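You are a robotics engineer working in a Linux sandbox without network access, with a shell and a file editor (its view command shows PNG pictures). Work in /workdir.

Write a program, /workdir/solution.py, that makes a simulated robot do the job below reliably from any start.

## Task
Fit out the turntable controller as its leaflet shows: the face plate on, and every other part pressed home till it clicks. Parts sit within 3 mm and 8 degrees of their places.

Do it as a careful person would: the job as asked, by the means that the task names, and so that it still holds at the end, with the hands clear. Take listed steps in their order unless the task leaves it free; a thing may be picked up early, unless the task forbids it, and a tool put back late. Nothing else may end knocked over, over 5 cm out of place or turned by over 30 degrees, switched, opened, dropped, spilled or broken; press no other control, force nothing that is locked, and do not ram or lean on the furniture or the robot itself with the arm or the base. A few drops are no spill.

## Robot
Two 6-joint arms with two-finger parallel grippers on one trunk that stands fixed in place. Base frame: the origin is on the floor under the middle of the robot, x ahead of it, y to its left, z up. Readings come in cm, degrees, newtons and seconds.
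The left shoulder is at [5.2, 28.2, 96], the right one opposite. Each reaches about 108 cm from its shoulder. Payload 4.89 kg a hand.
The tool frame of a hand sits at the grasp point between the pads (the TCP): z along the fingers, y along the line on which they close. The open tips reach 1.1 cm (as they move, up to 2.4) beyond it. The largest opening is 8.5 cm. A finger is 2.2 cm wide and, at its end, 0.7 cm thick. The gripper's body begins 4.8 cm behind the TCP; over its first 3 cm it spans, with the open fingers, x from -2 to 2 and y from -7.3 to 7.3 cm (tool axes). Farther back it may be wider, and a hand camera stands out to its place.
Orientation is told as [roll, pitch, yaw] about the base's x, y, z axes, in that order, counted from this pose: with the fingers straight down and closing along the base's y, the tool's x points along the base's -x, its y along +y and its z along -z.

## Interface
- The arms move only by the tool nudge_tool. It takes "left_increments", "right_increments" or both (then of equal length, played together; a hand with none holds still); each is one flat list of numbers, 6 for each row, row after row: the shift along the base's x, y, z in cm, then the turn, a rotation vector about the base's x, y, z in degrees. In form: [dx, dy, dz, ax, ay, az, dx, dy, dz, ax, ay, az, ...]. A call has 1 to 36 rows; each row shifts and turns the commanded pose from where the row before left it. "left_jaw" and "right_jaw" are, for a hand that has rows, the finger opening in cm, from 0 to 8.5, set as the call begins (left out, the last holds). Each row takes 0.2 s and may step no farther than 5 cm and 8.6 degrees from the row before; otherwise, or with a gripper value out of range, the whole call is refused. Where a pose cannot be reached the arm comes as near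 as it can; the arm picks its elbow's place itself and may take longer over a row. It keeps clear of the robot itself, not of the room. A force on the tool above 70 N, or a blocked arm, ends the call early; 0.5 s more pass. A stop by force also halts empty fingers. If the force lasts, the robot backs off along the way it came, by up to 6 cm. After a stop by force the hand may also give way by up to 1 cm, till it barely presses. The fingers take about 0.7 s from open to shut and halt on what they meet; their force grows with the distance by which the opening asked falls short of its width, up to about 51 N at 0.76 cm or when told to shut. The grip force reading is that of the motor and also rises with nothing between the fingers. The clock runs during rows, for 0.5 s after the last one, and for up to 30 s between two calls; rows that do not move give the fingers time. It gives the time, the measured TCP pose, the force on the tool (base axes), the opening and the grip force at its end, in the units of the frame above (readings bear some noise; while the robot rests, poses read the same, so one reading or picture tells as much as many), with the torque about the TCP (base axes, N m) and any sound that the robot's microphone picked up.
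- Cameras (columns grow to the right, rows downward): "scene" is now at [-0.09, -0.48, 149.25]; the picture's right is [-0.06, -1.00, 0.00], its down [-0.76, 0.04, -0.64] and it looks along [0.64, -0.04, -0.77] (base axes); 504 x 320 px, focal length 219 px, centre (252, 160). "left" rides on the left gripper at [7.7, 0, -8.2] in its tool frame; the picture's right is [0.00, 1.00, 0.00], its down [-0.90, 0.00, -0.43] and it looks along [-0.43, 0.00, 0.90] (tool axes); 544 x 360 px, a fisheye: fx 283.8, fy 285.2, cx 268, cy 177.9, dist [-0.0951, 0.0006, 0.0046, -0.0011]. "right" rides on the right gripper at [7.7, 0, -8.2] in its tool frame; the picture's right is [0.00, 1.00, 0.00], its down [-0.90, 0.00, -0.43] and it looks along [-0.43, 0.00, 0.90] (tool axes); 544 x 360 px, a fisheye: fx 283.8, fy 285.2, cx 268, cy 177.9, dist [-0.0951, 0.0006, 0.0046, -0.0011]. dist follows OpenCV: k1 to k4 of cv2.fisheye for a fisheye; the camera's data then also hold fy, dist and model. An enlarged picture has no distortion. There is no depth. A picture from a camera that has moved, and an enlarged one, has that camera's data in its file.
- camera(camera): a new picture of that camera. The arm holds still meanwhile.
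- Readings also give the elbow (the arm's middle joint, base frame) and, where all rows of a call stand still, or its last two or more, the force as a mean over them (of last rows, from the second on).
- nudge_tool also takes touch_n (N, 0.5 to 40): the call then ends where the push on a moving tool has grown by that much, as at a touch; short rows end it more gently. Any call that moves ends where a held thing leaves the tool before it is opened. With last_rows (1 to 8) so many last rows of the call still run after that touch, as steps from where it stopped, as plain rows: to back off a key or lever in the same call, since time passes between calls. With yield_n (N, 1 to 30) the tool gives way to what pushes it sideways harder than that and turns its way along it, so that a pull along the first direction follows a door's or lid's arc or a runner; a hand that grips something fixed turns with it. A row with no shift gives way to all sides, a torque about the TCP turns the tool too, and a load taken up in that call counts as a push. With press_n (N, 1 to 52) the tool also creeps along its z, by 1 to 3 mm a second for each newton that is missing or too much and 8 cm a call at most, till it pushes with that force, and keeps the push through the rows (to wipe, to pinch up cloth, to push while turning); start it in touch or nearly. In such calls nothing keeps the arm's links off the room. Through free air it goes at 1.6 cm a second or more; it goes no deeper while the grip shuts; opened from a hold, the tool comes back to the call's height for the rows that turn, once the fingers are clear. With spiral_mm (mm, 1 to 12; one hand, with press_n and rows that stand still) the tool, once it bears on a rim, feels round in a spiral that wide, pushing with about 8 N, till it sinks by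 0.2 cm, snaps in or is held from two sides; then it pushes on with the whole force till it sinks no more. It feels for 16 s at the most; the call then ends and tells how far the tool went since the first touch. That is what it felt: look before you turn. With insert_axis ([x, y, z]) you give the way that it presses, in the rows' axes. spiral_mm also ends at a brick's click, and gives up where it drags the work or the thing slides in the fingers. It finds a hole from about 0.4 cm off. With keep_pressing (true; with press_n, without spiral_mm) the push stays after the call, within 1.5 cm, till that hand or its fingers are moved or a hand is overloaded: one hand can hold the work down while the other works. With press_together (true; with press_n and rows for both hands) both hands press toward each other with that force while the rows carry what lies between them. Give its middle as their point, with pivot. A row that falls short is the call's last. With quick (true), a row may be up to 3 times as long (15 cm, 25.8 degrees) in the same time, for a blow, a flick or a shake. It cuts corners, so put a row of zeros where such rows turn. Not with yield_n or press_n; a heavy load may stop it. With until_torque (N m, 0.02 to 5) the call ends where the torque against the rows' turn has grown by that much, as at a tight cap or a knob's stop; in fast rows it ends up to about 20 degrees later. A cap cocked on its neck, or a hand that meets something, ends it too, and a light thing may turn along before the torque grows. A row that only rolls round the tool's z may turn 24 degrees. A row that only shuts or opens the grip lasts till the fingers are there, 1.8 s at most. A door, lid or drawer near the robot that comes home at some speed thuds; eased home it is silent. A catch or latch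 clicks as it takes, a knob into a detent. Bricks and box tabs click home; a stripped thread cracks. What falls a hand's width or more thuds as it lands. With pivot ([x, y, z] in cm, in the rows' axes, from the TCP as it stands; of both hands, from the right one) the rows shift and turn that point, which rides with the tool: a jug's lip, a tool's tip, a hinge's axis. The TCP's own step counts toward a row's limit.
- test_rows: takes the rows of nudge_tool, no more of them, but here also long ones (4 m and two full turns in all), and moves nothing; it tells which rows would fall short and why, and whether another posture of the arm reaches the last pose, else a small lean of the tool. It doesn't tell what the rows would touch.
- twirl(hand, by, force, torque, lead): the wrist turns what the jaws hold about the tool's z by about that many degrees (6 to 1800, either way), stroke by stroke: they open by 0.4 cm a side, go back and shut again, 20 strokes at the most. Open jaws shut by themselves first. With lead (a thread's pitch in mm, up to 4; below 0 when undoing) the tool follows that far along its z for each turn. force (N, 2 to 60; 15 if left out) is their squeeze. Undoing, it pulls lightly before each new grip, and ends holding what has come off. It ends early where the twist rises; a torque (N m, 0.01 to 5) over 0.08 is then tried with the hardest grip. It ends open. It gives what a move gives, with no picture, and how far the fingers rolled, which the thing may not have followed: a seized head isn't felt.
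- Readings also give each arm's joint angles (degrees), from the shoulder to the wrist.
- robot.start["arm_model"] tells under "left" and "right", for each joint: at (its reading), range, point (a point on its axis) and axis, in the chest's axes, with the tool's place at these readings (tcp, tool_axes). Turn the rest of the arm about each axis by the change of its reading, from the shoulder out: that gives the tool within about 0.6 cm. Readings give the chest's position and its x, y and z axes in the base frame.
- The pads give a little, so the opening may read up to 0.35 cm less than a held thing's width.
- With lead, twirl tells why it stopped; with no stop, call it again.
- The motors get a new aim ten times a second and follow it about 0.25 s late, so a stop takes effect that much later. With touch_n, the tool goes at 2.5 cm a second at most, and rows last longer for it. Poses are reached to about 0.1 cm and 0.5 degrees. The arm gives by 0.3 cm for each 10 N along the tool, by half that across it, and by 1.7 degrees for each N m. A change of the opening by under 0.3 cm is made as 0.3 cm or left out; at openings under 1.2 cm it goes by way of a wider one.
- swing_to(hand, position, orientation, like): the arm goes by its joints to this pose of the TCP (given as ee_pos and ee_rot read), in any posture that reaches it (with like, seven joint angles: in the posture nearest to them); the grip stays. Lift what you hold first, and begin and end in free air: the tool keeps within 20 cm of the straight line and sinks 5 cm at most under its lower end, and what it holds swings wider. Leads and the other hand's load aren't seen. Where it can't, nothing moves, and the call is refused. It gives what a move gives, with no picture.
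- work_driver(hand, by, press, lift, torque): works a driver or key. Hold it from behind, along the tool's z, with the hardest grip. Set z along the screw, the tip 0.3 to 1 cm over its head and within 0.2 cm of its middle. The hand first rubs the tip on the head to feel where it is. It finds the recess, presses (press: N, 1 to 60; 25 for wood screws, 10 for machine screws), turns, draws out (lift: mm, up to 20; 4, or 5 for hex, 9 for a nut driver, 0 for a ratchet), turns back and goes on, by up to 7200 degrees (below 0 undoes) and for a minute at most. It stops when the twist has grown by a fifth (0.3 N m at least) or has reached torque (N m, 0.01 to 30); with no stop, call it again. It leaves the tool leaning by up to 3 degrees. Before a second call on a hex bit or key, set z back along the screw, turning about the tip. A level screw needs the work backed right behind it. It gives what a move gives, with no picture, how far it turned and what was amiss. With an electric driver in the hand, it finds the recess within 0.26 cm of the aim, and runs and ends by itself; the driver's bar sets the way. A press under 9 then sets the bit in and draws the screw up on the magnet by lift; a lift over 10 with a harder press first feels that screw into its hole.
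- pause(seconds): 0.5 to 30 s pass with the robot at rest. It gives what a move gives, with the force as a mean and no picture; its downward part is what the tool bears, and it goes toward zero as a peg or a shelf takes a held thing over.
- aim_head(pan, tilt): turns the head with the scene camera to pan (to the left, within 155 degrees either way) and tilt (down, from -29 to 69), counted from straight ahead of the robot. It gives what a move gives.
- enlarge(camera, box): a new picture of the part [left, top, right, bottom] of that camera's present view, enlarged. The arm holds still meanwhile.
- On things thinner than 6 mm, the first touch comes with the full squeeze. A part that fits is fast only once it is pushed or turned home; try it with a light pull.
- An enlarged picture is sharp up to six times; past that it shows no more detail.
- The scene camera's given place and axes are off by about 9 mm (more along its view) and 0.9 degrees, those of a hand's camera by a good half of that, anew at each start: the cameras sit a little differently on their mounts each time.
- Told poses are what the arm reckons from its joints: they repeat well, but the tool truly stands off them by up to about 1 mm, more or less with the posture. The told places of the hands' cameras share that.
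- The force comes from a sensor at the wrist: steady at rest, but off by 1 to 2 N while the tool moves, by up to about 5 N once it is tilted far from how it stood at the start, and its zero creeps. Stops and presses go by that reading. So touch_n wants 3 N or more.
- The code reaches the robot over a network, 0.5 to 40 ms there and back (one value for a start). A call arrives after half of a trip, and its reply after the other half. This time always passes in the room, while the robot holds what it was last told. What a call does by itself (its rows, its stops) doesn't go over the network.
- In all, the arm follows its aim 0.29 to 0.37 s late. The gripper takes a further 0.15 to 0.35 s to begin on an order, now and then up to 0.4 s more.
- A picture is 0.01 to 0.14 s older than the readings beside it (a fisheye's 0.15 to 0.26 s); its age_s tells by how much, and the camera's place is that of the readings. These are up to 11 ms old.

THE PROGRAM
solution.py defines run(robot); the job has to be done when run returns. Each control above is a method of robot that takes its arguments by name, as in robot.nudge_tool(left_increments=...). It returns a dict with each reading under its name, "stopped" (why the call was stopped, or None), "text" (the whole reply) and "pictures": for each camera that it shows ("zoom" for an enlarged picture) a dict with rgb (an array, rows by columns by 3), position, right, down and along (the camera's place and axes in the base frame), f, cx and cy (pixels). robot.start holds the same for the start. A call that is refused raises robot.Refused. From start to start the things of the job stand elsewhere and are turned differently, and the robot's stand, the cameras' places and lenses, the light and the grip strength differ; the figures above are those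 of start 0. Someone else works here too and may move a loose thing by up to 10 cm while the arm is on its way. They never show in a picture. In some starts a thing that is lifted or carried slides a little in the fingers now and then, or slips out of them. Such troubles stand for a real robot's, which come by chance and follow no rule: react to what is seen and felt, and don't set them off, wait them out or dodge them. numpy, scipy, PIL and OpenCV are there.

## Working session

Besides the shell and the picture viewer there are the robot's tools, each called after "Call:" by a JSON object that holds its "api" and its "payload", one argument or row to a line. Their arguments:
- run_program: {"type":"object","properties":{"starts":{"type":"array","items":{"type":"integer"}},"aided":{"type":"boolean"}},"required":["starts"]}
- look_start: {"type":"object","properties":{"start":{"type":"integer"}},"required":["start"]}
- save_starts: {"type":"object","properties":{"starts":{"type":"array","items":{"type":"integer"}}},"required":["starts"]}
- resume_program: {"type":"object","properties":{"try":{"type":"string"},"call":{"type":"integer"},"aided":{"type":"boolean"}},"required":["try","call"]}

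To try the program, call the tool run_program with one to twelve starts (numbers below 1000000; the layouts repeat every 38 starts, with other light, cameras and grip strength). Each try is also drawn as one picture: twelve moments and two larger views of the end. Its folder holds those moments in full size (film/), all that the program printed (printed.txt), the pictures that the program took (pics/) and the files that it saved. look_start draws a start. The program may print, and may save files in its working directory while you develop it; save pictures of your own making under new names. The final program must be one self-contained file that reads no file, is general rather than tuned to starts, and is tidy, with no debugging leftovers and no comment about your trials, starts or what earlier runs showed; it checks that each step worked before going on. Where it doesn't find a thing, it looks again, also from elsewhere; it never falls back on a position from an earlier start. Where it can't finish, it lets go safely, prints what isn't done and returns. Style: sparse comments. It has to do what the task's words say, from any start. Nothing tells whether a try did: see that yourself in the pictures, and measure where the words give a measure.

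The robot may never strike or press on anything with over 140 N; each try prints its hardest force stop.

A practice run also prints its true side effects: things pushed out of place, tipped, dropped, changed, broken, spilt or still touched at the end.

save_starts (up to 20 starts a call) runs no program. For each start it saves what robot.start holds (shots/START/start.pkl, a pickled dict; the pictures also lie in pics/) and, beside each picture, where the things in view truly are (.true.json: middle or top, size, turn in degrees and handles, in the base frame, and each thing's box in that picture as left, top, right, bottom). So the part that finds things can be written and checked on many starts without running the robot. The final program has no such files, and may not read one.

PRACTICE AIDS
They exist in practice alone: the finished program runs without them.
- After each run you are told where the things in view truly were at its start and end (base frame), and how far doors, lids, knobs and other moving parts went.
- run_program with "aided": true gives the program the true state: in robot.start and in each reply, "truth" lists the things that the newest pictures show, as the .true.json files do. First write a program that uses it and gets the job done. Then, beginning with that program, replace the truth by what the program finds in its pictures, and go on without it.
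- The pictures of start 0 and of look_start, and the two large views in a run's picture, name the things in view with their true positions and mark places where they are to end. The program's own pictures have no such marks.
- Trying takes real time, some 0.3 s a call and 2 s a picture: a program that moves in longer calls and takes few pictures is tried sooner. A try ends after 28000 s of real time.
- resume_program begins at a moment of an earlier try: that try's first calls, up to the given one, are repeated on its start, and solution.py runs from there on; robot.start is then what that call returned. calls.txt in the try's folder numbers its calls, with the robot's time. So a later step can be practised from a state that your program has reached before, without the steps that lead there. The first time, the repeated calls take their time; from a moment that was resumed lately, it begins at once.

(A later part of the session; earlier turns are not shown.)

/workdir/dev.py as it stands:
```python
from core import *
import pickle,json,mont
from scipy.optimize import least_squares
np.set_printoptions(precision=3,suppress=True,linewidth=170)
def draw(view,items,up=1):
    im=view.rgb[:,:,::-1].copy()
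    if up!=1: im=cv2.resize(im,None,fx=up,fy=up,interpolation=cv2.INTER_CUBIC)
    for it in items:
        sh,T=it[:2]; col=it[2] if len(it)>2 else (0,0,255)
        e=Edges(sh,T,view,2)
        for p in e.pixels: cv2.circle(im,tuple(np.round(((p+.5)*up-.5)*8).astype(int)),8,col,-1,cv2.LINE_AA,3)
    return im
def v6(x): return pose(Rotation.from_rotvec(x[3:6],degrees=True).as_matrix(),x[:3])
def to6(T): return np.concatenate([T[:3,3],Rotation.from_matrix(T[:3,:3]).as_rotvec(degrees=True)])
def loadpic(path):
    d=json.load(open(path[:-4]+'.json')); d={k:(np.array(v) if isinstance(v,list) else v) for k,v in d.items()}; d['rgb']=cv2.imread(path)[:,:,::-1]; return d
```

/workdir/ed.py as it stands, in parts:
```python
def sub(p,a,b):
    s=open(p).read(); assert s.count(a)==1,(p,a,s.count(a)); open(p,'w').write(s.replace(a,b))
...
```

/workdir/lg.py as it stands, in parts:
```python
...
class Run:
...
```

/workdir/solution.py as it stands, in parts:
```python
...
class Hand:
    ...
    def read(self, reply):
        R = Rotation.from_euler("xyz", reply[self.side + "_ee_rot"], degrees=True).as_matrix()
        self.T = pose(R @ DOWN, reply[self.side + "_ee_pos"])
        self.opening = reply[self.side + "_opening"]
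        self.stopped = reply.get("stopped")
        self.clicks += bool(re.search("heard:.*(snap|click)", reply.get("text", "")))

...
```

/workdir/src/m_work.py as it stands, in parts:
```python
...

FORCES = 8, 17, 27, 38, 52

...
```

```bash
cd /workdir && cat y4.py; python3 - <<'E'
from lg import *
import collections
C=collections.Counter()
for d in sorted(glob.glob('runs/02[789]_*')):
    r=Run(d); name=None
    for e in r.log:
        if e[0]=='note' and e[3]=='plan': name=e[4]
        if e[0]=='move' and 'press_n' in e[5] and any('snap' in x or 'click' in x for x in e[11]): C[name,e[5]['press_n']]+=1
        if e[0]=='move' and e[5].get('press_n',0)>=38: print(d,e[1],name,e[5]['press_n'],e[6],e[8],e[10],[x[:30] for x in e[11] if 'heard' in x])
for k in sorted(C): print(k,C[k])
E
```

```text
from lg import *
for d in sys.argv[2:]:
    r=Run(d); moves=[e for e in r.log if e[0]=='move']
    for e in r.calls('line_up'):
        if e[5] is None or isinstance(e[5],str): continue
        name=e[4][2]; seq=[]
        for m in (m for m in moves if m[1]>e[1]):
            if 'press_n' not in m[5]: break
            seq.append(m)
        if name=='face plate' or not seq: continue
        sp=[m for m in seq if 'spiral_mm' in m[5]]
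        if not sp and name!=sys.argv[1]: continue
        print(d[9:],name[:8],' '.join(f"{'S' if 'spiral_mm' in m[5] else ''}{m[5]['press_n']}:{m[6][2]-e[5][2,3]:.2f}{'!' if any('snap' in l for l in m[11]) else ''}" for m in seq),'|',[str(m[10])[-95:] for m in sp], [np.round(np.subtract(m[6][:2],seq[0][6][:2]),2) for m in sp])
runs/027_start1520 218 fuse carrier 38 [71.11, 3.78, 81.15] [-7.9, -4.5, 37.2] None ['heard: snap']
runs/027_start1520 279 fuse carrier 38 [75.25, 6.38, 81.1] [-5.5, -1.8, 37.9] None ['heard: snap']
runs/027_start1520 642 lens 38 [80.05, -1.61, 82.43] [-4.9, -0.6, 36.5] None ['heard: snap']
runs/027_start1522 168 relay 38 [62.54, 8.18, 82.36] [-4.0, -5.1, 35.8] None ['heard: snap']
runs/027_start1522 313 fuse carrier 38 [69.6, 1.6, 81.43] [-9.7, -5.4, 38.9] None ['heard: snap']
runs/027_start1522 415 fuse carrier 38 [72.81, -1.39, 81.51] [-6.1, -5.4, 39.1] None ['heard: snap']
runs/027_start1522 610 long plug 38 [63.42, 1.75, 81.43] [-8.1, -6.4, 37.4] None ['heard: snap']
runs/027_start1522 763 knob 38 [57.37, 1.05, 82.82] [-7.5, -6.9, 36.9] None ['heard: snap']
runs/027_start1523 275 fuse carrier 38 [79.86, 7.03, 81.3] [-10.0, 1.5, 37.6] None ['heard: snap']
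runs/027_start1523 538 long plug 38 [74.07, 6.91, 81.34] [-10.6, -6.4, 39.0] None ['heard: snap']
runs/027_start1523 767 knob 38 [71.82, 2.14, 82.62] [-10.8, -6.3, 38.3] None ['heard: snap']
runs/027_start1524 114 relay 38 [63.58, 7.9, 82.42] [-11.1, 3.8, 37.7] None ['heard: snap']
runs/027_start1525 214 fuse carrier 38 [79.12, -7.99, 81.1] [-7.8, -4.6, 38.4] None ['heard: snap']
runs/027_start1525 459 long plug 38 [73.0, -7.7, 81.19] [-9.9, -4.4, 38.8] None ['heard: snap']
runs/027_start1526 229 fuse carrier 38 [78.49, -11.33, 81.41] [-11.2, -3.2, 38.6] None ['heard: snap']
runs/027_start1527 135 relay 38 [65.48, 5.15, 82.35] [-5.8, -10.0, 37.5] None ['heard: snap']
runs/027_start1527 360 fuse carrier 38 [75.63, -4.66, 81.32] [-10.1, -5.5, 37.0] None ['heard: snap']
runs/027_start1527 794 lens 38 [68.82, -10.89, 82.42] [-9.5, -6.6, 37.3] None ['heard: snap']
runs/027_start1528 115 relay 38 [71.45, -11.31, 82.49] [-5.3, 4.5, 37.3] None ['heard: snap']
runs/027_start1528 330 fuse carrier 38 [80.91, -0.64, 81.42] [-5.4, -1.7, 37.8] None ['heard: snap']
runs/027_start1528 470 long plug 38 [78.12, -10.19, 81.37] [-10.9, -3.6, 38.9] None ['heard: snap']
runs/027_start1529 253 fuse carrier 38 [81.02, 4.22, 81.41] [-7.7, -4.0, 38.0] None ['heard: snap']
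runs/027_start1529 492 long plug 38 [74.89, 4.38, 81.54] [-10.3, 4.6, 37.1] None ['heard: snap']
runs/027_start1530 94 relay 38 [67.36, 17.47, 82.35] [-6.1, 2.8, 38.8] None ['heard: snap']
runs/027_start1530 296 fuse carrier 38 [77.63, 7.43, 81.49] [-6.6, 2.4, 37.3] None ['heard: snap']
runs/027_start1557 155 relay 38 [67.07, 17.25, 82.31] [-11.8, 7.8, 38.0] None []
runs/027_start1557 156 relay 52 [67.2, 17.18, 82.11] [-12.2, 7.0, 52.1] None ['heard: snap']
runs/027_start1557 367 fuse carrier 38 [77.55, 7.25, 81.36] [-6.0, 1.4, 37.9] None ['heard: snap']
runs/028_start1522 96 relay 38 [62.93, 8.41, 82.44] [-3.8, -3.3, 36.3] None ['heard: snap']
runs/028_start1522 241 fuse carrier 38 [69.91, 1.65, 81.53] [-9.8, -5.7, 38.6] None ['heard: snap']
runs/028_start1522 394 fuse carrier 38 [73.14, -1.43, 81.52] [-9.4, -6.1, 39.3] None ['heard: snap']
runs/028_start1522 534 long plug 38 [63.86, 1.92, 81.5] [-8.5, -6.7, 36.7] None ['heard: snap']
runs/028_start1532 95 relay 38 [71.6, -1.56, 82.31] [-6.7, -5.5, 37.0] None ['heard: snap']
runs/028_start1532 280 fuse carrier 38 [78.57, -8.44, 81.29] [-12.2, -4.1, 38.8] None ['heard: snap']
runs/028_start1532 439 long plug 38 [72.41, -8.24, 81.33] [-10.8, -3.9, 39.0] None ['heard: snap']
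runs/028_start1533 94 relay 38 [87.16, -1.42, 82.38] [-10.9, -4.2, 38.4] None ['heard: snap']
runs/028_start1533 239 fuse carrier 38 [80.09, -6.95, 81.36] [-8.1, -2.1, 38.0] None ['heard: snap']
runs/028_start1533 332 fuse carrier 38 [76.51, -9.82, 81.36] [-11.1, -3.8, 38.9] None ['heard: snap']
runs/028_start1533 492 long plug 38 [80.95, -1.0, 81.41] [-9.7, -4.1, 37.4] None ['heard: snap']
runs/028_start1534 93 relay 38 [56.26, -12.59, 82.37] [-9.3, -2.8, 37.1] None ['heard: snap']
runs/028_start1534 173 capacitor 38 [59.78, -9.22, 81.22] [-9.4, -4.9, 38.7] None ['heard: snap']
runs/028_start1534 239 fuse carrier 38 [63.52, -6.11, 81.4] [-9.7, -5.8, 39.6] None ['heard: snap']
runs/028_start1535 382 fuse carrier 38 [83.24, -8.41, 81.47] [-9.8, -2.7, 38.3] None ['heard: snap']
runs/028_start1535 481 long plug 38 [77.04, -0.32, 81.3] [-8.4, -7.9, 38.9] None ['heard: snap']
runs/028_start1535 542 timer 38 [78.53, -6.96, 81.57] [-8.2, -7.0, 37.6] None []
runs/028_start1535 543 timer 52 [78.59, -7.05, 81.3] [-10.5, -11.5, 52.0] None ['heard: snap']
runs/028_start1537 94 relay 38 [62.86, 8.27, 82.75] [-8.3, -6.9, 37.1] None ['heard: snap']
runs/028_start1537 235 fuse carrier 38 [69.94, 1.69, 81.38] [-7.5, -5.6, 38.2] None ['heard: snap']
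runs/028_start1537 296 fuse carrier 38 [72.85, -1.15, 82.02] [-9.2, -3.3, 37.6] None []
runs/028_start1537 297 fuse carrier 52 [73.03, -1.34, 81.34] [-8.9, -10.5, 50.7] None ['heard: snap']
runs/028_start1538 413 long plug 38 [73.92, -3.38, 81.38] [-11.1, 8.6, 38.1] None ['heard: snap']
runs/028_start1540 95 relay 38 [83.84, -9.75, 82.29] [-7.8, -3.3, 35.6] None ['heard: snap']
runs/028_start1540 222 fuse carrier 38 [79.17, -18.01, 81.35] [-10.5, -0.8, 38.1] None ['heard: snap']
runs/028_start1540 472 long plug 38 [77.52, -12.19, 81.4] [-11.1, -5.6, 38.6] None ['heard: snap']
runs/028_start1541 100 relay 38 [67.06, 8.28, 82.29] [-8.3, 1.5, 38.5] None ['heard: snap']
runs/028_start1541 238 fuse carrier 38 [60.79, 0.88, 81.47] [-8.8, 5.4, 37.2] None ['heard: snap']
runs/029_start1539 464 long plug 38 [77.5, 1.94, 81.59] [-10.5, 5.6, 37.7] None ['heard: snap']
runs/029_start1542 94 relay 38 [62.38, 15.22, 82.28] [-8.8, 3.2, 37.8] None ['heard: snap']
runs/029_start1542 422 long plug 38 [62.91, 8.41, 81.34] [-10.1, 5.2, 38.4] None ['heard: snap']
runs/029_start1543 349 fuse carrier 38 [87.79, -1.74, 81.12] [-3.3, -1.1, 37.3] None ['heard: snap']
runs/029_start1543 489 long plug 38 [78.97, 2.05, 81.44] [-9.8, -5.6, 38.8] None ['heard: snap']
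runs/029_start1544 96 relay 38 [77.14, 8.48, 82.22] [-4.8, -4.4, 36.7] None ['heard: snap']
runs/029_start1546 101 relay 38 [66.73, 12.19, 82.24] [-9.1, 3.4, 37.9] None ['heard: snap']
runs/029_start1546 262 fuse carrier 38 [73.48, 5.18, 81.28] [-6.7, 3.0, 37.1] None ['heard: snap']
runs/029_start1546 384 fuse carrier 38 [76.76, 1.93, 81.41] [-10.3, -3.8, 37.8] None ['heard: snap']
runs/029_start1547 112 relay 38 [77.29, 9.52, 82.27] [-6.5, -6.5, 37.3] None ['heard: snap']
runs/029_start1547 368 fuse carrier 38 [88.1, 0.39, 81.19] [-6.8, -5.0, 38.1] None ['heard: snap']
runs/029_start1547 490 long plug 38 [78.67, 2.88, 81.39] [-9.8, 7.5, 38.4] None ['heard: snap']
runs/029_start1547 748 lens 38 [82.14, -6.25, 82.52] [-6.4, -3.9, 37.9] None ['heard: snap']
runs/029_start1548 377 fuse carrier 38 [73.06, 4.74, 81.48] [-9.3, -7.1, 38.2] None ['heard: snap']
runs/029_start1548 500 long plug 38 [63.68, 7.98, 81.43] [-8.8, -4.4, 39.2] None ['heard: snap']
runs/029_start1548 566 timer 38 [69.16, 2.64, 82.16] [-16.0, 10.4, 37.9] None ['heard: snap']
runs/029_start1549 337 fuse carrier 38 [84.62, 1.4, 81.32] [-9.8, -3.3, 38.0] None ['heard: snap']
runs/029_start1549 477 long plug 38 [82.97, -8.24, 81.31] [-11.2, -3.6, 37.9] None ['heard: snap']
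runs/029_start1550 96 relay 38 [76.11, -10.13, 82.3] [-9.3, -3.9, 39.0] None ['heard: snap']
runs/029_start1551 95 relay 38 [74.11, 12.07, 82.46] [-7.1, 6.2, 37.8] None []
runs/029_start1551 96 relay 52 [74.18, 12.04, 82.11] [-10.6, 4.9, 52.2] None ['heard: snap']
runs/029_start1551 322 fuse carrier 38 [84.26, 1.92, 81.45] [-9.2, -4.4, 37.3] None ['heard: snap']
runs/029_start1552 333 fuse carrier 38 [49.29, -49.09, 81.34] [-7.4, 3.6, 37.6] None ['heard: snap']
runs/029_start1552 659 lens 38 [40.14, -48.53, 82.51] [-7.6, 2.8, 36.8] None []
runs/029_start1552 660 lens 52 [40.16, -48.48, 82.23] [-1.4, -0.2, 2.4] stopped in row 2 (right hand): the force on the tool passed its limit at 76 N (the readings are from after the stop); the commanded pose is now the measured one []
('capacitor', 17) 8
('capacitor', 27) 27
('capacitor', 38) 1
('fuse carrier', 27) 40
('fuse carrier', 38) 30
('fuse carrier', 52) 1
('knob', 17) 27
('knob', 27) 41
('knob', 38) 2
('lens', 17) 13
('lens', 27) 19
('lens', 38) 3
('long plug', 27) 18
('long plug', 38) 17
('relay', 27) 17
('relay', 38) 17
('relay', 52) 2
('short plug', 17) 11
('short plug', 27) 24
('timer', 17) 8
('timer', 27) 25
('timer', 38) 1
('timer', 52) 1
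```

```bash
cd /workdir && for s in 1545 1548; do python3 tr.py runs/029_start$s | grep -B3 -A6 "pick False" | cut -c1-200; echo; done; for s in 1549 1550; do python3 tr.py runs/029_start$s | grep -B3 -A6 "Slipped" | cut -c1-200; echo; done
```

```text
593 605 insert False
615 NOTE check face plate False False True (array([0.07, 0.03, 1.12]), 0.86)
616 PLAN knob at [84.8 -2.5 74.8] tilt 1 ('left', 'lean 1/0', 'w 2.2', 'gape 3.9', 'seat', array([61.7,  4.4, 79.8])) cpu 2.4
616 626 pick False
651 MAP 6 []
626 651 recover None
651 657 inspect black [91.  -6.  75.5] True
660 PLAN knob at [91.4 -6.1 74.8] tilt 0 ('right', 'lean 8/8', 'w 2.2', 'gape 3.9', 'seat', array([61.7,  4.4, 79.8])) cpu 2.3
678 1025 r6 press_n=17 [62.23  4.81 82.73] [ 0. -5. 45.] F [-3. -3. 17.] w 2.21 heard: snap
694 NOTE check knob True False True (array([0.02, 0.04, 0.4 ]), 0.87)

113 PLAN capacitor at [59.3 21.4 76.2] tilt 90 ('left', 'lean 6/0', 'w 3.9', 'gape 5.6', 'board 90', array([46.4, 23. , 76.2])) cpu 1.4
150 calib [ 0.04  0.32 -0.85  0.52 -0.25 -0.12] 0.018
151 PLAN capacitor at [46.4 22.9 76.2] tilt 90 ('right', 'lean 30/60', 'w 2.5', 'gape 4.2', 'board 0', array([52. , 31.5, 74.9])) cpu 1.1
151 161 pick False
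186 MAP 11 []
161 186 recover None
186 192 inspect purple [50.  17.4 75.5] True
193 PLAN capacitor at [51.1 15.8 76.2] tilt 90 ('right', 'lean 45/45', 'w 2.5', 'gape 4.2', 'board 0', array([50.6, 29.9, 74.9])) cpu 0.5
212 PLAN capacitor at [50.7 29.9 74.9] tilt 0 ('right', 'lean 0/0', 'w 2.5', 'gape 4.2', 'seat', array([66.4, 11.2, 77.7])) cpu 2.6
232 335 r6 press_n=17 spiral_mm=4 [66.28 11.14 81.5 ] [ -2.  -2. 106.] F [1. 0. 0.] w 2.48 the right tool went since the firs heard: snap it sank and bears again, or is hel

116 PLAN capacitor at [69.8  0.9 76.1] tilt 90 ('right', 'lean 30/60', 'w 2.5', 'gape 4.2', 'board 0', array([70.7,  5.7, 74.8])) cpu 0.6
135 PLAN capacitor at [70.8  5.6 74.8] tilt 0 ('right', 'lean 0/0', 'w 2.5', 'gape 4.2', 'seat', array([79.3, -6.2, 77.6])) cpu 2.5
148 208 r16  [72.41  3.37 83.47] [   0.    1. -101.] F [-1.  1. -0.] w 0.0 the held thing left the tool; the 
145 148 insert Slipped()
150 157 inspect purple [72.4  3.4 75.6] True
150 157 recover None
158 PLAN capacitor at [70.7  5.7 74.9] tilt 1 ('right', 'lean 1/0', 'w 2.5', 'gape 4.2', 'seat', array([79.3, -6.2, 77.6])) cpu 2.5
177 247 r6 press_n=17 [79.23 -6.17 81.34] [-0.  0. 10.] F [-5. -1. 14.] w 2.48 heard: snap
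190 NOTE check capacitor True False True (array([0.02, 0.06, 0.84]), 0.84)
190 196 inspect black [ 88.7 -23.   75.4] True

353 PLAN short plug at [69.1 19.8 75.3] tilt 90 ('right', 'lean 38/52', 'w 1.7', 'gape 3.4', 'board 0', array([61.2, 17.8, 74.7])) cpu 0.2
372 PLAN short plug at [61.2 17.7 74.7] tilt 0 ('right', 'lean 0/0', 'w 1.3', 'gape 3.0', 'seat', array([79.1, -6.9, 77.5])) cpu 0.2
385 569 r28  [61.4  17.47 85.9 ] [-0. -0. 84.] F [-1.  0. -1.] w 0.0 the held thing left the tool; the 
382 385 insert Slipped()
387 393 inspect green [61.4 17.4 75.5] True
387 393 recover None
394 PLAN short plug at [61.1 17.9 74.7] tilt 2 ('right', 'lean 2/0', 'w 1.3', 'gape 3.0', 'seat', array([79.1, -6.9, 77.5])) cpu 0.1
413 607 r6 press_n=27 [79.17 -7.02 81.32] [ -1.  -3. 138.] F [-8.  0. 27.] w 1.29 heard: snap
427 NOTE check short plug True False True (array([0.05, 0.  , 4.24]), 0.73)
428 PLAN long plug at [65.5  9.8 75.3] tilt 90 ('right', 'lean 30/60', 'w 3.2', 'gape 4.9', 'board 0', array([62.7, 13.6, 74.7])) cpu 0.2
```

```bash
cd /workdir && python3 - <<'E'
from ed import *
sub('src/m_work.py','FORCES = 8, 17, 27, 38, 52','FORCES = 8, 17, 27, 38, 45, 52')
E
python3 build.py final && cp -r src src_v8 && cp solution.py solution_030.py; wc solution.py; awk 'length>120' solution.py | wc -l; python3 -m pyflakes solution.py 2>&1 | head; grep -n "open(\|pickle\|truth\|import \|print(" solution.py; grep -n "#" solution.py | grep -v "^[0-9]*:# ---"; sed -n 1,75p solution.py
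```

```text
  2272  14045 110739 solution.py
0
python3.13: No module named pyflakes
2:import copy
3:import heapq
4:import itertools
5:import re
7:import cv2
8:import numpy as np
9:from scipy.optimize import least_squares
10:from scipy.spatial.transform import Rotation
661:def footprint(points):
834:        greens = [c for c in blobs(green, scale, 2.0) if 90 < footprint(view.on_level(c, level))[1].prod() < 500]
837:                T, size = footprint(view.on_level(outline, level))
857:        T, size = footprint(np.vstack(points))
875:            T, size = footprint(view.on_level(outline, level + PCB))
948:                T, size = footprint(points)
973:        T, size = footprint(view.on_level(outline, level + KINDS["face plate"].size[2]))
2199:                print(f"The {step.name} was not gripped; looking for it again.")
2211:                print(f"The {step.name} did not go in; setting it down for a new grip.")
2218:            print(f"The {step.name} slipped out of the fingers; looking for it.")
2269:        print("Stopped:", repr(reason))
2272:    print("Not fitted: " + ", ".join(left) if left else "All parts are fitted.")
1263:    # -- getting about
1330:    # -- looking
1945:    # -- finding and taking
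2043:    # -- putting down
2158:    # -- the steps
"""Fits out the turntable controller: finds each part, stands it up, and presses it home."""
import copy
import heapq
import itertools
import re

import cv2
import numpy as np
from scipy.optimize import least_squares
from scipy.spatial.transform import Rotation

X, Y, Z = np.eye(3)


# ---------------------------------------------------------------- poses

def unit(v):
    v = np.asarray(v, float)
    return v / np.maximum(np.linalg.norm(v, axis=-1, keepdims=True), 1e-12)


def turn(axis, degrees):
    return cv2.Rodrigues(unit(axis) * np.radians(degrees))[0]


def pose(R=None, p=(0, 0, 0)):
    T = np.eye(4)
    T[:3, :3] = np.eye(3) if R is None else R
    T[:3, 3] = p
    return T


def inverse(T):
    return pose(T[:3, :3].T, -T[:3, :3].T @ T[:3, 3])


def carry(T, points):
    return np.asarray(points, float) @ T[:3, :3].T + T[:3, 3]


def shifted(T, by):
    return pose(T[:3, :3], T[:3, 3] + by)


def turn_between(A, B):
    """Rotation vector, in degrees about the base's axes, from pose A to pose B."""
    return Rotation.from_matrix(B[:3, :3] @ A[:3, :3].T).as_rotvec(degrees=True)


def angle(a, b):
    return np.degrees(np.arccos(np.clip(unit(a) @ unit(b), -1, 1)))


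def swing(a, b):
    """The least rotation that takes direction a to direction b."""
    axis = np.cross(a, b)
    if np.linalg.norm(axis) < 1e-9:
        axis = np.cross(a, X if abs(unit(a)[0]) < 0.9 else Y)
    return turn(axis, angle(a, b))


def heading(T):
    return np.degrees(np.arctan2(T[1, 0], T[0, 0]))


def spaced(a, b, step):
    n = max(1, int(round(abs(b - a) / step)))
    return a + (b - a) * (np.arange(n) + 0.5) / n


# ---------------------------------------------------------------- shapes

class Shape:
    """Edge samples to match in pictures, and convex solids that hide what lies behind them.
```

```bash
cd /workdir && python3 - <<'E'
import ast,re,collections
s=open('solution.py').read(); t=ast.parse(s)
names=[]
for n in ast.walk(t):
    if isinstance(n,(ast.FunctionDef,ast.ClassDef)): names.append(n.name)
for n in t.body:
    if isinstance(n,ast.Assign):
        for x in n.targets:
            names+= [y.id for y in ast.walk(x) if isinstance(y,ast.Name)]
print('unused:',[n for n in set(names) if len(re.findall(r'\b'+n+r'\b',s))<2])
print('top-level dupes:',[k for k,v in collections.Counter(n.name for n in t.body if isinstance(n,(ast.FunctionDef,ast.ClassDef))).items() if v>1])
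print(re.findall(r'(?i).*\b(?:trial|start \d|earlier run|debug|todo)\b.*',s))
E
python3 -c "print([(s,s%38) for s in range(2045,2060)])"
```

```text
unused: ['run']
top-level dupes: []
['        trial = match(shape, shifted(T, 0.6 * spread * way), views, sigmas, give, T)', '        best = max(best, trial, key=lambda fit: fit[1])', '        more, U = max((fit(T @ hop) for hop in plate_hops()), key=lambda trial: trial[0])']
[(2045, 31), (2046, 32), (2047, 33), (2048, 34), (2049, 35), (2050, 36), (2051, 37), (2052, 0), (2053, 1), (2054, 2), (2055, 3), (2056, 4), (2057, 5), (2058, 6), (2059, 7)]
```

Call:
{"api": "run_program", "payload": {
  "starts": [2047,2048,2049,2050,4107,5213,6329,7460,8563,9677,10773,11903]
}}

```text
start 2047: the program ran to its end; ended at 1202 s after 788 calls; force stops 0; side effects: none; picture: runs/030_start2047/film.png
truly, at the start (base frame, cm): controller chassis middle [77.2, 7.3, 78.0], turned -140.0 degrees; face plate middle [44.2, 19.6, 75.6], turned 112.0 degrees; orange relay middle [51.5, 25.6, 76.0], turned 0.0 degrees; fuse carrier middle [79.4, -14.4, 75.5], turned 9.0 degrees; fuse carrier middle [71.8, -15.9, 75.5], turned 16.0 degrees; short terminal plug middle [63.2, 32.1, 75.5], turned -13.0 degrees; long terminal plug middle [59.2, 28.4, 75.5], turned -143.0 degrees; timer module middle [92.8, -3.4, 75.6], turned 58.0 degrees; round capacitor middle [68.1, 28.3, 76.1], turned -66.0 degrees; fluted knob middle [66.3, -5.6, 75.7], turned 1.0 degrees; fluted knob middle [77.9, -9.9, 75.7], turned 129.0 degrees; blue work board middle [67.4, 8.8, 74.4], turned -45.0 degrees; purple cloth middle [66.5, 47.0, 75.6], its own corners [[59.0, 56.7, 74.1], [71.1, 51.2, 74.1], [66.6, 36.8, 74.1], [63.5,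 37.5, 74.1]], 26% lying open
truly, at the end (base frame, cm): controller chassis middle [77.3, 7.2, 78.0], turned -140.0 degrees; face plate middle [74.3, 10.8, 79.0], turned -140.0 degrees; orange relay middle [85.8, 8.4, 79.8], turned 40.0 degrees; fuse carrier middle [78.5, 2.3, 78.9], turned 41.0 degrees; fuse carrier middle [75.0, -0.7, 78.9], turned 39.0 degrees; short terminal plug middle [83.2, 11.6, 78.9], turned 40.0 degrees; long terminal plug middle [79.2, 8.3, 78.9], turned -140.0 degrees; timer module middle [73.6, 3.8, 79.2], turned 40.0 degrees; round capacitor middle [82.2, 5.4, 79.7], turned 59.0 degrees; fluted knob middle [74.6, 11.0, 80.7], turned 10.0 degrees; fluted knob middle [79.1, 14.7, 80.7], turned 150.0 degrees; red lamp lens middle [69.5, 6.8, 80.6], turned 127.0 degrees; purple cloth middle [66.5, 47.0, 75.6], its own corners [[59.0, 56.7, 74.1], [71.1, 51.2, 74.1], [66.6, 36.8, 74.1], [63.5, 37.5, 74.1]], 26% lying open
The fuse carrier slipped out of the fingers; looking for it.
All parts are fitted.

start 2048: the program ran to its end; ended at 1286 s after 918 calls; force stops 0; side effects: none; picture: runs/030_start2048/film.png
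truly, at the start (base frame, cm): controller chassis middle [46.3, -40.8, 78.0], turned -88.0 degrees; face plate middle [34.1, -22.2, 75.6], turned -88.0 degrees; orange relay middle [53.4, -22.1, 76.0], turned 7.0 degrees; fuse carrier middle [33.0, -52.9, 75.5], turned -96.0 degrees; fuse carrier middle [39.2, -68.1, 75.5], turned -149.0 degrees; short terminal plug middle [34.4, -36.2, 75.5], turned 112.0 degrees; long terminal plug middle [56.0, -28.6, 75.5], turned 49.0 degrees; timer module middle [51.1, -56.3, 75.6], turned 131.0 degrees; round capacitor middle [40.0, -18.9, 76.1], turned 15.0 degrees; fluted knob middle [31.5, -64.0, 75.7], turned -18.0 degrees; fluted knob middle [29.7, -48.2, 75.7], turned -42.0 degrees; red lamp lens middle [56.4, -68.1, 75.7], turned -63.0 degrees; blue work board middle [44.3, -40.8, 74.4], turned -88.0 degrees; controller leaflet middle [73.6, -57.6, 87.3], turned -93.0 degrees; purple cloth middle [70.2, -13.8, 75.6], its own corners [[71.8, -1.6, 74.1], [76.5, -14.1, 74.1], [63.2, -21.0, 74.1], [61.4, -18.3, 74.1]], 26% lying open
truly, at the end (base frame, cm): controller chassis middle [45.6, -42.9, 78.0], turned -86.0 degrees; face plate middle [41.1, -43.1, 79.0], turned -86.0 degrees; orange relay middle [49.7, -35.2, 79.8], turned 95.0 degrees; fuse carrier middle [50.7, -49.4, 79.0], turned -85.0 degrees; fuse carrier middle [50.3, -44.8, 79.0], turned -85.0 degrees; short terminal plug middle [45.4, -37.5, 78.7], turned 4.0 degrees; long terminal plug middle [45.9, -40.7, 78.9], turned 94.0 degrees; timer module middle [46.4, -47.9, 79.2], turned 94.0 degrees; round capacitor middle [50.0, -39.9, 79.7], turned -106.0 degrees; fluted knob middle [41.0, -42.8, 80.7], turned 19.0 degrees; fluted knob middle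 [40.6, -37.0, 80.7], turned -11.0 degrees; red lamp lens middle [41.5, -49.4, 80.6], turned -19.0 degrees
The long plug was not gripped; looking for it again.
The long plug did not go in; setting it down for a new grip.
All parts are fitted.

start 2049: the program ran to its end; ended at 1158 s after 759 calls; force stops 0; side effects: none; picture: runs/030_start2049/film.png
truly, at the start (base frame, cm): controller chassis middle [72.4, 1.2, 78.0], turned -45.0 degrees; face plate middle [50.8, 6.4, 75.6], turned -45.0 degrees; orange relay middle [54.3, 21.3, 76.0], turned 77.0 degrees; fuse carrier middle [84.5, -17.2, 75.5], turned 59.0 degrees; fuse carrier middle [77.2, -20.9, 75.5], turned -106.0 degrees; short terminal plug middle [69.0, 19.8, 75.5], turned -37.0 degrees; long terminal plug middle [55.4, 13.8, 75.5], turned 10.0 degrees; timer module middle [67.6, -16.2, 75.6], turned 69.0 degrees; round capacitor middle [64.4, 15.0, 76.1], turned 13.0 degrees; fluted knob middle [80.4, -30.6, 75.7], turned 55.0 degrees; fluted knob middle [80.5, -25.3, 75.7], turned 46.0 degrees; red lamp lens middle [86.8, 2.5, 75.7], turned -109.0 degrees; blue work board middle [71.0, -0.3, 74.4], turned -45.0 degrees; purple cloth middle [70.0, 36.4, 75.6], its own corners [[62.5, 46.1, 74.1], [74.6, 40.6, 74.1], [70.2, 26.2, 74.1], [67.0, 26.9, 74.1]], 26% lying open
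truly, at the end (base frame, cm): controller chassis middle [72.5, 1.1, 78.0], turned -45.0 degrees; face plate middle [69.3, -2.1, 79.0], turned -45.0 degrees; orange relay middle [70.5, 9.6, 79.8], turned 136.0 degrees; fuse carrier middle [77.3, 2.9, 78.9], turned -43.0 degrees; fuse carrier middle [80.6, -0.4, 79.0], turned 135.0 degrees; short terminal plug middle [67.6, 6.7, 78.9], turned 135.0 degrees; long terminal plug middle [71.3, 3.0, 78.9], turned -45.0 degrees; timer module middle [76.4, -2.1, 79.2], turned 136.0 degrees; round capacitor middle [73.9, 6.2, 79.6], turned -83.0 degrees; fluted knob middle [69.0, -1.8, 80.7], turned 85.0 degrees; fluted knob middle [64.9, 2.3, 80.7], turned 71.0 degrees; red lamp lens middle [73.7, -6.5, 80.6], turned -120.0 degrees
All parts are fitted.

start 2050: the program ran to its end; ended at 1093 s after 723 calls; force stops 0; side effects: none; picture: runs/030_start2050/film.png
truly, at the start (base frame, cm): controller chassis middle [66.7, -1.4, 78.0], turned -45.0 degrees; face plate middle [42.0, 12.3, 75.6], turned 147.0 degrees; orange relay middle [50.7, 18.2, 76.0], turned 40.0 degrees; fuse carrier middle [86.3, -15.9, 75.5], turned -18.0 degrees; fuse carrier middle [82.3, -11.8, 75.5], turned 33.0 degrees; short terminal plug middle [52.0, 3.3, 75.5], turned -38.0 degrees; long terminal plug middle [57.9, 11.7, 75.5], turned -105.0 degrees; timer module middle [63.3, -23.9, 75.2], turned 121.0 degrees; round capacitor middle [59.0, 24.1, 76.1], turned -169.0 degrees; fluted knob middle [71.9, -29.5, 75.7], turned -18.0 degrees; fluted knob middle [76.0, -27.9, 75.7], turned -128.0 degrees; red lamp lens middle [80.2, 1.0, 75.7], turned -28.0 degrees; purple cloth middle [62.9, 36.4, 75.6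], its own corners [[55.4, 46.1, 74.1], [67.6, 40.6, 74.1], [63.1, 26.2, 74.1], [59.9, 26.9, 74.1]], 26% lying open; blue work board middle [65.3, -2.8, 74.4], turned -45.0 degrees
truly, at the end (base frame, cm): controller chassis middle [66.8, -1.4, 78.0], turned -45.0 degrees; face plate middle [63.5, -4.5, 79.0], turned -45.0 degrees; orange relay middle [64.8, 7.1, 79.8], turned -45.0 degrees; fuse carrier middle [74.8, -3.0, 78.9], turned 133.0 degrees; fuse carrier middle [71.6, 0.3, 78.9], turned 135.0 degrees; short terminal plug middle [61.9, 4.2, 78.9], turned 134.0 degrees; long terminal plug middle [65.5, 0.5, 78.9], turned -45.0 degrees; timer module middle [70.6, -4.7, 79.2], turned 135.0 degrees; round capacitor middle [68.2, 3.7, 79.7], turned -132.0 degrees; fluted knob middle [63.2, -4.3, 80.7], turned 10.0 degrees; fluted knob middle [59.2, -0.2, 80.7], turned -97.0 degrees; red lamp lens middle [67.9, -9.0, 80.6], turned -42.0 degrees
The capacitor slipped out of the fingers; looking for it.
The knob was not gripped; looking for it again.
All parts are fitted.

start 4107: the program ran to its end; ended at 1122 s after 732 calls; force stops 0; side effects: none; picture: runs/030_start4107/film.png
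truly, at the start (base frame, cm): controller chassis middle [75.2, 5.2, 78.0], turned -44.0 degrees; face plate middle [53.6, 10.3, 75.6], turned -44.0 degrees; orange relay middle [53.4, 18.9, 76.0], turned 112.0 degrees; fuse carrier middle [72.9, -15.7, 75.5], turned 137.0 degrees; fuse carrier middle [92.4, -7.7, 75.5], turned -63.0 degrees; short terminal plug middle [61.1, 22.0, 75.5], turned 95.0 degrees; long terminal plug middle [62.0, 31.2, 75.5], turned -152.0 degrees; timer module middle [83.9, -7.7, 75.6], turned 135.0 degrees; round capacitor middle [74.5, 22.7, 76.1], turned -87.0 degrees; fluted knob middle [86.9, -11.4, 75.7], turned -139.0 degrees; fluted knob middle [76.7, -18.6, 75.7], turned 97.0 degrees; red lamp lens middle [99.1, -0.9, 75.7], turned 43.0 degrees; purple cloth middle [70.0, 43.4, 75.6], its own corners [[62.5, 53.1, 74.1], [74.6, 47.6, 74.1], [70.2, 33.3, 74.1], [67.0, 34.0, 74.1]], 26% lying open; blue work board middle [73.8, 3.7, 74.4], turned -44.0 degrees
truly, at the end (base frame, cm): controller chassis middle [75.3, 5.2, 78.0], turned -44.0 degrees; face plate middle [72.1, 1.8, 79.0], turned -44.0 degrees; orange relay middle [73.2, 13.6, 79.8], turned 136.0 degrees; fuse carrier middle [83.4, 3.7, 78.9], turned 135.0 degrees; fuse carrier middle [80.1, 6.9, 78.9], turned 134.0 degrees; short terminal plug middle [70.3, 10.6, 78.9], turned 135.0 degrees; long terminal plug middle [74.0, 7.0, 78.9], turned 136.0 degrees; timer module middle [79.2, 1.9, 79.2], turned 136.0 degrees; round capacitor middle [76.7, 10.3, 79.7], turned -142.0 degrees; fluted knob middle [67.7, 6.2, 80.7], turned -131.0 degrees; fluted knob middle [71.8, 2.2, 80.7], turned 108.0 degrees; red lamp lens middle [76.5, -2.5, 80.6], turned 40.0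 degrees
All parts are fitted.

start 5213: the program ran to its end; ended at 940 s after 653 calls; force stops 0; side effects: none; picture: runs/030_start5213/film.png
truly, at the start (base frame, cm): controller chassis middle [67.8, -3.3, 78.0], turned -46.0 degrees; face plate middle [46.3, 2.3, 75.6], turned -46.0 degrees; orange relay middle [63.9, 11.8, 76.0], turned 125.0 degrees; fuse carrier middle [81.0, -27.4, 75.5], turned 110.0 degrees; short terminal plug middle [50.6, 8.7, 75.5], turned 130.0 degrees; long terminal plug middle [56.2, 22.3, 75.5], turned -17.0 degrees; timer module middle [69.9, -28.8, 75.6], turned 142.0 degrees; round capacitor middle [58.8, 16.6, 76.1], turned -94.0 degrees; fluted knob middle [75.5, -32.6, 75.7], turned -71.0 degrees; fluted knob middle [90.9, -9.8, 75.7], turned 3.0 degrees; red lamp lens middle [87.7, -2.6, 74.8], turned -108.0 degrees; purple cloth middle [66.5, 32.8, 75.6], its own corners [[59.0, 42.5, 74.1], [71.1, 37.0, 74.1], [66.6, 22.7, 74.1], [63.5, 23.4, 74.1]], 26% lying open; blue work board middle [66.3, -4.6, 74.4], turned -46.0 degrees
truly, at the end (base frame, cm): controller chassis middle [67.8, -3.2, 78.0], turned -46.0 degrees; face plate middle [64.5, -6.4, 79.0], turned -45.0 degrees; orange relay middle [65.9, 5.3, 79.8], turned 134.0 degrees; fuse carrier middle [75.9, -4.9, 78.9], turned 133.0 degrees; fuse carrier middle [72.7, -1.6, 78.9], turned 134.0 degrees; short terminal plug middle [62.9, 2.4, 78.9], turned 134.0 degrees; long terminal plug middle [66.6, -1.3, 78.9], turned -46.0 degrees; timer module middle [71.6, -6.5, 79.2], turned 135.0 degrees; round capacitor middle [69.3, 1.9, 79.7], turned -108.0 degrees; fluted knob middle [64.2, -6.1, 80.7], turned -46.0 degrees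; fluted knob middle [60.2, -2.0, 80.7], turned 10.0 degrees; red lamp lens middle [68.9, -10.9, 80.6], turned -111.0 degrees
All parts are fitted.

start 6329: the program ran to its end; ended at 1104 s after 765 calls; force stops 0; side effects: none; picture: runs/030_start6329/film.png
truly, at the start (base frame, cm): controller chassis middle [58.8, 5.8, 78.0], turned -132.0 degrees; face plate middle [41.1, 20.1, 75.6], turned -40.0 degrees; orange relay middle [67.2, 18.2, 76.0], turned -137.0 degrees; fuse carrier middle [64.3, -13.4, 75.5], turned -114.0 degrees; fuse carrier middle [92.8, -1.7, 75.0], turned -93.0 degrees; short terminal plug middle [63.3, 22.4, 75.5], turned -80.0 degrees; long terminal plug middle [47.1, 8.7, 75.5], turned -138.0 degrees; timer module middle [73.6, -14.5, 75.6], turned 19.0 degrees; round capacitor middle [57.7, 20.4, 76.1], turned 174.0 degrees; fluted knob middle [81.7, 7.2, 75.7], turned -170.0 degrees; fluted knob middle [89.0, -5.5, 75.7], turned -174.0 degrees; red lamp lens middle [69.7, -21.5, 75.7], turned 57.0 degrees; purple cloth middle [62.9, 43.4, 75.6], its own corners [[55.4, 53.1, 74.1], [67.6, 47.6, 74.1], [63.1, 33.3, 74.1], [59.9, 34.0, 74.1]], 26% lying open; controller leaflet middle [91.7, 23.4, 87.3], turned -48.0 degrees; blue work board middle [63.7, 4.7, 74.4], turned -46.0 degrees
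truly, at the end (base frame, cm): controller chassis middle [58.9, 5.7, 78.0], turned -132.0 degrees; face plate middle [55.4, 8.8, 79.0], turned -132.0 degrees; orange relay middle [67.2, 8.2, 79.8], turned -131.0 degrees; fuse carrier middle [57.8, -2.4, 78.9], turned 48.0 degrees; fuse carrier middle [60.8, 1.0, 78.9], turned -133.0 degrees; short terminal plug middle [64.1, 11.0, 78.9], turned -132.0 degrees; long terminal plug middle [60.6, 7.1, 78.9], turned -131.0 degrees; timer module middle [55.8, 1.7, 79.2], turned -132.0 degrees; round capacitor middle [64.0, 4.6, 79.7], turned -135.0 degrees; fluted knob middle [55.7, 9.1, 80.7], turned -180.0 degrees; fluted knob middle [59.5, 13.4, 80.7], turned -160.0 degrees; red lamp lens middle [51.3, 4.2, 80.6], turned 73.0 degrees; purple cloth middle [62.9, 43.4, 75.6], its own corners [[55.4, 53.1, 74.1], [67.6, 47.6, 74.1], [63.1, 33.3, 74.1], [59.9, 34.0, 74.1]], 26% lying open
The relay slipped out of the fingers; looking for it.
The fuse carrier was not gripped; looking for it again.
The knob was not gripped; looking for it again.
The knob slipped out of the fingers; looking for it.
All parts are fitted.

start 7460: the program ran to its end; ended at 983 s after 701 calls; force stops 0; side effects: none; picture: runs/030_start7460/film.png
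truly, at the start (base frame, cm): controller chassis middle [73.6, -10.1, 78.0], turned -45.0 degrees; face plate middle [52.0, -5.0, 75.6], turned -45.0 degrees; orange relay middle [54.1, 0.0, 76.0], turned -52.0 degrees; fuse carrier middle [86.3, -34.8, 75.5], turned -17.0 degrees; fuse carrier middle [104.9, -21.6, 75.0], turned -45.0 degrees; short terminal plug middle [60.0, 4.8, 75.5], turned 22.0 degrees; long terminal plug middle [59.4, 9.6, 75.5], turned 84.0 degrees; timer module middle [70.4, -28.3, 75.6], turned 166.0 degrees; round capacitor middle [76.0, 3.3, 76.1], turned -174.0 degrees; fluted knob middle [94.5, -15.8, 75.7], turned 114.0 degrees; fluted knob middle [97.0, -24.1, 75.7], turned 20.0 degrees; red lamp lens middle [82.5, -38.4, 75.7], turned 63.0 degrees; purple cloth middle [73.5, 25.7, 75.6], its own corners [[66.0, 35.5, 74.1], [78.2, 30.0, 74.1], [73.7, 15.6, 74.1], [70.5, 16.3, 74.1]], 26% lying open; blue work board middle [72.2, -11.6, 74.4], turned -45.0 degrees; controller leaflet middle [101.8, 4.7, 87.3], turned -38.0 degrees
truly, at the end (base frame, cm): controller chassis middle [73.7, -10.1, 78.0], turned -45.0 degrees; face plate middle [70.4, -13.4, 79.0], turned -45.0 degrees; orange relay middle [71.7, -1.6, 79.8], turned 135.0 degrees; fuse carrier middle [81.7, -11.6, 78.9], turned 136.0 degrees; fuse carrier middle [78.5, -8.4, 78.9], turned 136.0 degrees; short terminal plug middle [68.7, -4.6, 78.9], turned -46.0 degrees; long terminal plug middle [72.4, -8.3, 78.9], turned 135.0 degrees; timer module middle [77.5, -13.4, 79.2], turned 135.0 degrees; round capacitor middle [75.1, -5.0, 79.7], turned -49.0 degrees; fluted knob middle [70.2, -13.1, 80.7], turned 118.0 degrees; fluted knob middle [66.1, -9.0,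 80.7], turned 41.0 degrees; red lamp lens middle [74.9, -17.7, 80.6], turned 83.0 degrees; door lever middle [71.5, 80.1, 102.1], turned to -0.0 degrees (shut 0.0, open 40.0)
truly, parts that move: door lever turns from 0 (shut) to 40 (open) degrees: -0 at the start, -0 to -0 on the way, -0 at the end
The capacitor slipped out of the fingers; looking for it.
The fuse carrier slipped out of the fingers; looking for it.
All parts are fitted.

start 8563: the program ran to its end; ended at 1132 s after 769 calls; force stops 0; side effects: none; picture: runs/030_start8563/film.png
truly, at the start (base frame, cm): controller chassis middle [78.8, -2.1, 78.0], turned -142.0 degrees; face plate middle [56.9, -2.2, 75.6], turned -44.0 degrees; orange relay middle [62.1, 0.6, 76.0], turned -8.0 degrees; fuse carrier middle [86.2, -27.7, 75.5], turned 27.0 degrees; fuse carrier middle [85.5, -38.7, 74.6], turned 136.0 degrees; short terminal plug middle [62.9, 11.7, 75.5], turned 50.0 degrees; long terminal plug middle [67.4, -12.0, 75.5], turned -38.0 degrees; timer module middle [92.1, -33.0, 75.6], turned -103.0 degrees; round capacitor middle [68.5, 7.2, 76.1], turned 72.0 degrees; fluted knob middle [85.7, -22.0, 75.7], turned 90.0 degrees; fluted knob middle [98.7, -10.1, 75.7], turned -60.0 degrees; red lamp lens middle [95.2, -1.6, 74.8], turned 162.0 degrees; purple cloth middle [77.1, 29.3, 75.6], its own corners [[69.6, 39.0, 74.1], [81.7, 33.5, 74.1], [77.2, 19.2, 74.1], [74.1, 19.8, 74.1]], 26% lying open; blue work board middle [77.2, -8.4, 74.4], turned -44.0 degrees
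truly, at the end (base frame, cm): controller chassis middle [78.9, -2.0, 78.0], turned -142.0 degrees; face plate middle [76.1, 1.6, 79.0], turned -142.0 degrees; orange relay middle [87.5, -1.1, 79.8], turned -142.0 degrees; fuse carrier middle [80.0, -7.0, 78.9], turned -142.0 degrees; fuse carrier middle [76.4, -9.9, 78.9], turned -143.0 degrees; short terminal plug middle [84.9, 2.2, 78.9], turned 39.0 degrees; long terminal plug middle [80.9, -1.0, 78.9], turned 38.0 degrees; timer module middle [75.2, -5.4, 79.2], turned 38.0 degrees; round capacitor middle [83.8, -4.1, 79.7], turned -78.0 degrees; fluted knob middle [76.4, 1.8, 80.7], turned 101.0 degrees; fluted knob middle [81.0, 5.4, 80.7], turned -44.0 degrees; red lamp lens middle [71.2, -2.2, 80.6], turned -56.0 degrees
The long plug was not gripped; looking for it again.
All parts are fitted.

start 9677: the program ran to its end; ended at 1221 s after 779 calls; force stops 0; side effects: none; picture: runs/030_start9677/film.png
truly, at the start (base frame, cm): controller chassis middle [69.3, 3.2, 78.0], turned -45.0 degrees; face plate middle [53.6, 1.2, 75.6], turned 126.0 degrees; orange relay middle [64.7, 22.9, 76.0], turned -49.0 degrees; fuse carrier middle [92.3, -2.6, 75.5], turned 70.0 degrees; fuse carrier middle [87.1, -15.3, 75.5], turned -156.0 degrees; short terminal plug middle [58.9, 28.2, 75.5], turned 114.0 degrees; long terminal plug middle [54.9, 11.2, 75.5], turned -47.0 degrees; timer module middle [82.3, -20.7, 75.6], turned -66.0 degrees; round capacitor middle [51.0, 14.1, 76.1], turned 160.0 degrees; fluted knob middle [84.8, -2.5, 75.7], turned -177.0 degrees; fluted knob middle [66.9, -11.4, 75.7], turned 120.0 degrees; red lamp lens middle [89.9, -11.6, 75.7], turned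 19.0 degrees; purple cloth middle [66.5, 39.9, 75.6], its own corners [[59.0, 49.6, 74.1], [71.1, 44.1, 74.1], [66.6, 29.8, 74.1], [63.5, 30.4, 74.1]], 26% lying open; blue work board middle [67.9, 1.8, 74.4], turned -45.0 degrees; controller leaflet middle [98.6, 15.6, 87.3], turned -36.0 degrees
truly, at the end (base frame, cm): controller chassis middle [69.4, 3.2, 78.0], turned -45.0 degrees; face plate middle [66.1, -0.1, 79.0], turned -45.0 degrees; orange relay middle [67.4, 11.7, 79.8], turned -46.0 degrees; fuse carrier middle [74.2, 4.9, 78.9], turned 135.0 degrees; fuse carrier middle [77.5, 1.7, 78.9], turned 136.0 degrees; short terminal plug middle [64.4, 8.7, 78.9], turned 135.0 degrees; long terminal plug middle [68.1, 5.0, 78.9], turned -45.0 degrees; timer module middle [73.2, 0.0, 79.2], turned -45.0 degrees; round capacitor middle [70.8, 8.3, 79.7], turned -147.0 degrees; fluted knob middle [61.8, 4.3, 80.7], turned -173.0 degrees; fluted knob middle [65.9, 0.2, 80.7], turned 132.0 degrees; red lamp lens middle [70.6, -4.4, 80.6], turned 63.0 degrees
All parts are fitted.

start 10773: the program ran to its end; ended at 1250 s after 788 calls; force stops 0; side effects: none; picture: runs/030_start10773/film.png
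truly, at the start (base frame, cm): controller chassis middle [76.1, 3.7, 78.0], turned 139.0 degrees; face plate middle [55.0, 6.7, 75.6], turned 139.0 degrees; orange relay middle [59.0, 17.4, 76.0], turned 36.0 degrees; fuse carrier middle [78.0, -15.2, 75.5], turned 20.0 degrees; fuse carrier middle [95.0, -11.2, 75.5], turned 63.0 degrees; short terminal plug middle [67.0, 22.4, 75.5], turned -68.0 degrees; long terminal plug middle [78.4, 16.3, 75.5], turned -45.0 degrees; timer module middle [83.3, -24.9, 75.6], turned 141.0 degrees; round capacitor middle [72.3, 22.6, 76.1], turned 11.0 degrees; fluted knob middle [79.6, -20.4, 75.7], turned -62.0 degrees; fluted knob middle [90.3, 10.9, 75.1], turned -49.0 degrees; red lamp lens middle [85.9, -15.0, 75.7], turned 111.0 degrees; purple cloth middle [73.5, 39.9, 75.6], its own corners [[66.0, 49.6, 74.1], [78.2, 44.1, 74.1], [73.7, 29.8, 74.1], [70.5, 30.4, 74.1]], 26% lying open; blue work board middle [73.5, 4.1, 74.4], turned -44.0 degrees
truly, at the end (base frame, cm): controller chassis middle [76.2, 3.7, 78.0], turned 139.0 degrees; face plate middle [79.2, 7.1, 79.0], turned 140.0 degrees; orange relay middle [78.8, -4.6, 79.8], turned 139.0 degrees; fuse carrier middle [68.0, 4.6, 78.9], turned 139.0 degrees; fuse carrier middle [71.4, 1.7, 79.0], turned 138.0 degrees; short terminal plug middle [81.5, -1.4, 78.9], turned -41.0 degrees; long terminal plug middle [77.6, 1.9, 78.9], turned -40.0 degrees; timer module middle [72.1, 6.7, 79.2], turned 139.0 degrees; round capacitor middle [75.1, -1.5, 79.7], turned 38.0 degrees; fluted knob middle [79.5, 6.9, 80.7], turned -40.0 degrees; fluted knob middle [83.9, 3.1, 80.7], turned 17.0 degrees; red lamp lens middle [74.5, 11.2, 80.6], turned 131.0 degrees
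All parts are fitted.

start 11903: the program ran to its end; ended at 1163 s after 770 calls; force stops 0; side effects: none; picture: runs/030_start11903/film.png
truly, at the start (base frame, cm): controller chassis middle [76.2, 2.5, 78.0], turned -44.0 degrees; face plate middle [54.6, 7.6, 75.6], turned -44.0 degrees; orange relay middle [54.5, 16.8, 76.0], turned 73.0 degrees; fuse carrier middle [87.9, -17.9, 75.5], turned 44.0 degrees; fuse carrier middle [83.9, -10.5, 75.5], turned -153.0 degrees; short terminal plug middle [62.0, 27.1, 75.5], turned -143.0 degrees; long terminal plug middle [68.0, 17.1, 75.5], turned 174.0 degrees; timer module middle [84.9, -23.7, 75.6], turned -34.0 degrees; round capacitor middle [72.0, 24.0, 76.1], turned -57.0 degrees; fluted knob middle [94.5, -14.5, 75.7], turned -121.0 degrees; fluted knob middle [76.5, -17.5, 75.7], turned -41.0 degrees; purple cloth middle [73.5, 39.9, 75.6], its own corners [[66.0, 49.6, 74.1], [78.2, 44.1, 74.1], [73.7, 29.8, 74.1], [70.5, 30.4, 74.1]], 26% lying open; blue work board middle [74.8, 1.1, 74.4], turned -44.0 degrees
truly, at the end (base frame, cm): controller chassis middle [76.3, 2.5, 78.0], turned -44.0 degrees; face plate middle [73.0, -0.9, 79.0], turned -45.0 degrees; orange relay middle [74.2, 10.9, 79.8], turned 136.0 degrees; fuse carrier middle [84.3, 1.0, 78.9], turned -44.0 degrees; fuse carrier middle [81.0, 4.2, 78.9], turned 135.0 degrees; short terminal plug middle [71.2, 7.9, 78.9], turned -44.0 degrees; long terminal plug middle [75.0, 4.3, 78.9], turned 136.0 degrees; timer module middle [80.1, -0.7, 79.2], turned -45.0 degrees; round capacitor middle [77.6, 7.6, 79.7], turned -9.0 degrees; fluted knob middle [68.6, 3.5, 80.7], turned -102.0 degrees; fluted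 knob middle [72.8, -0.5, 80.7], turned -27.0 degrees; red lamp lens middle [77.5, -5.2, 80.6], turned 109.0 degrees
The short plug slipped out of the fingers; looking for it.
All parts are fitted.
```

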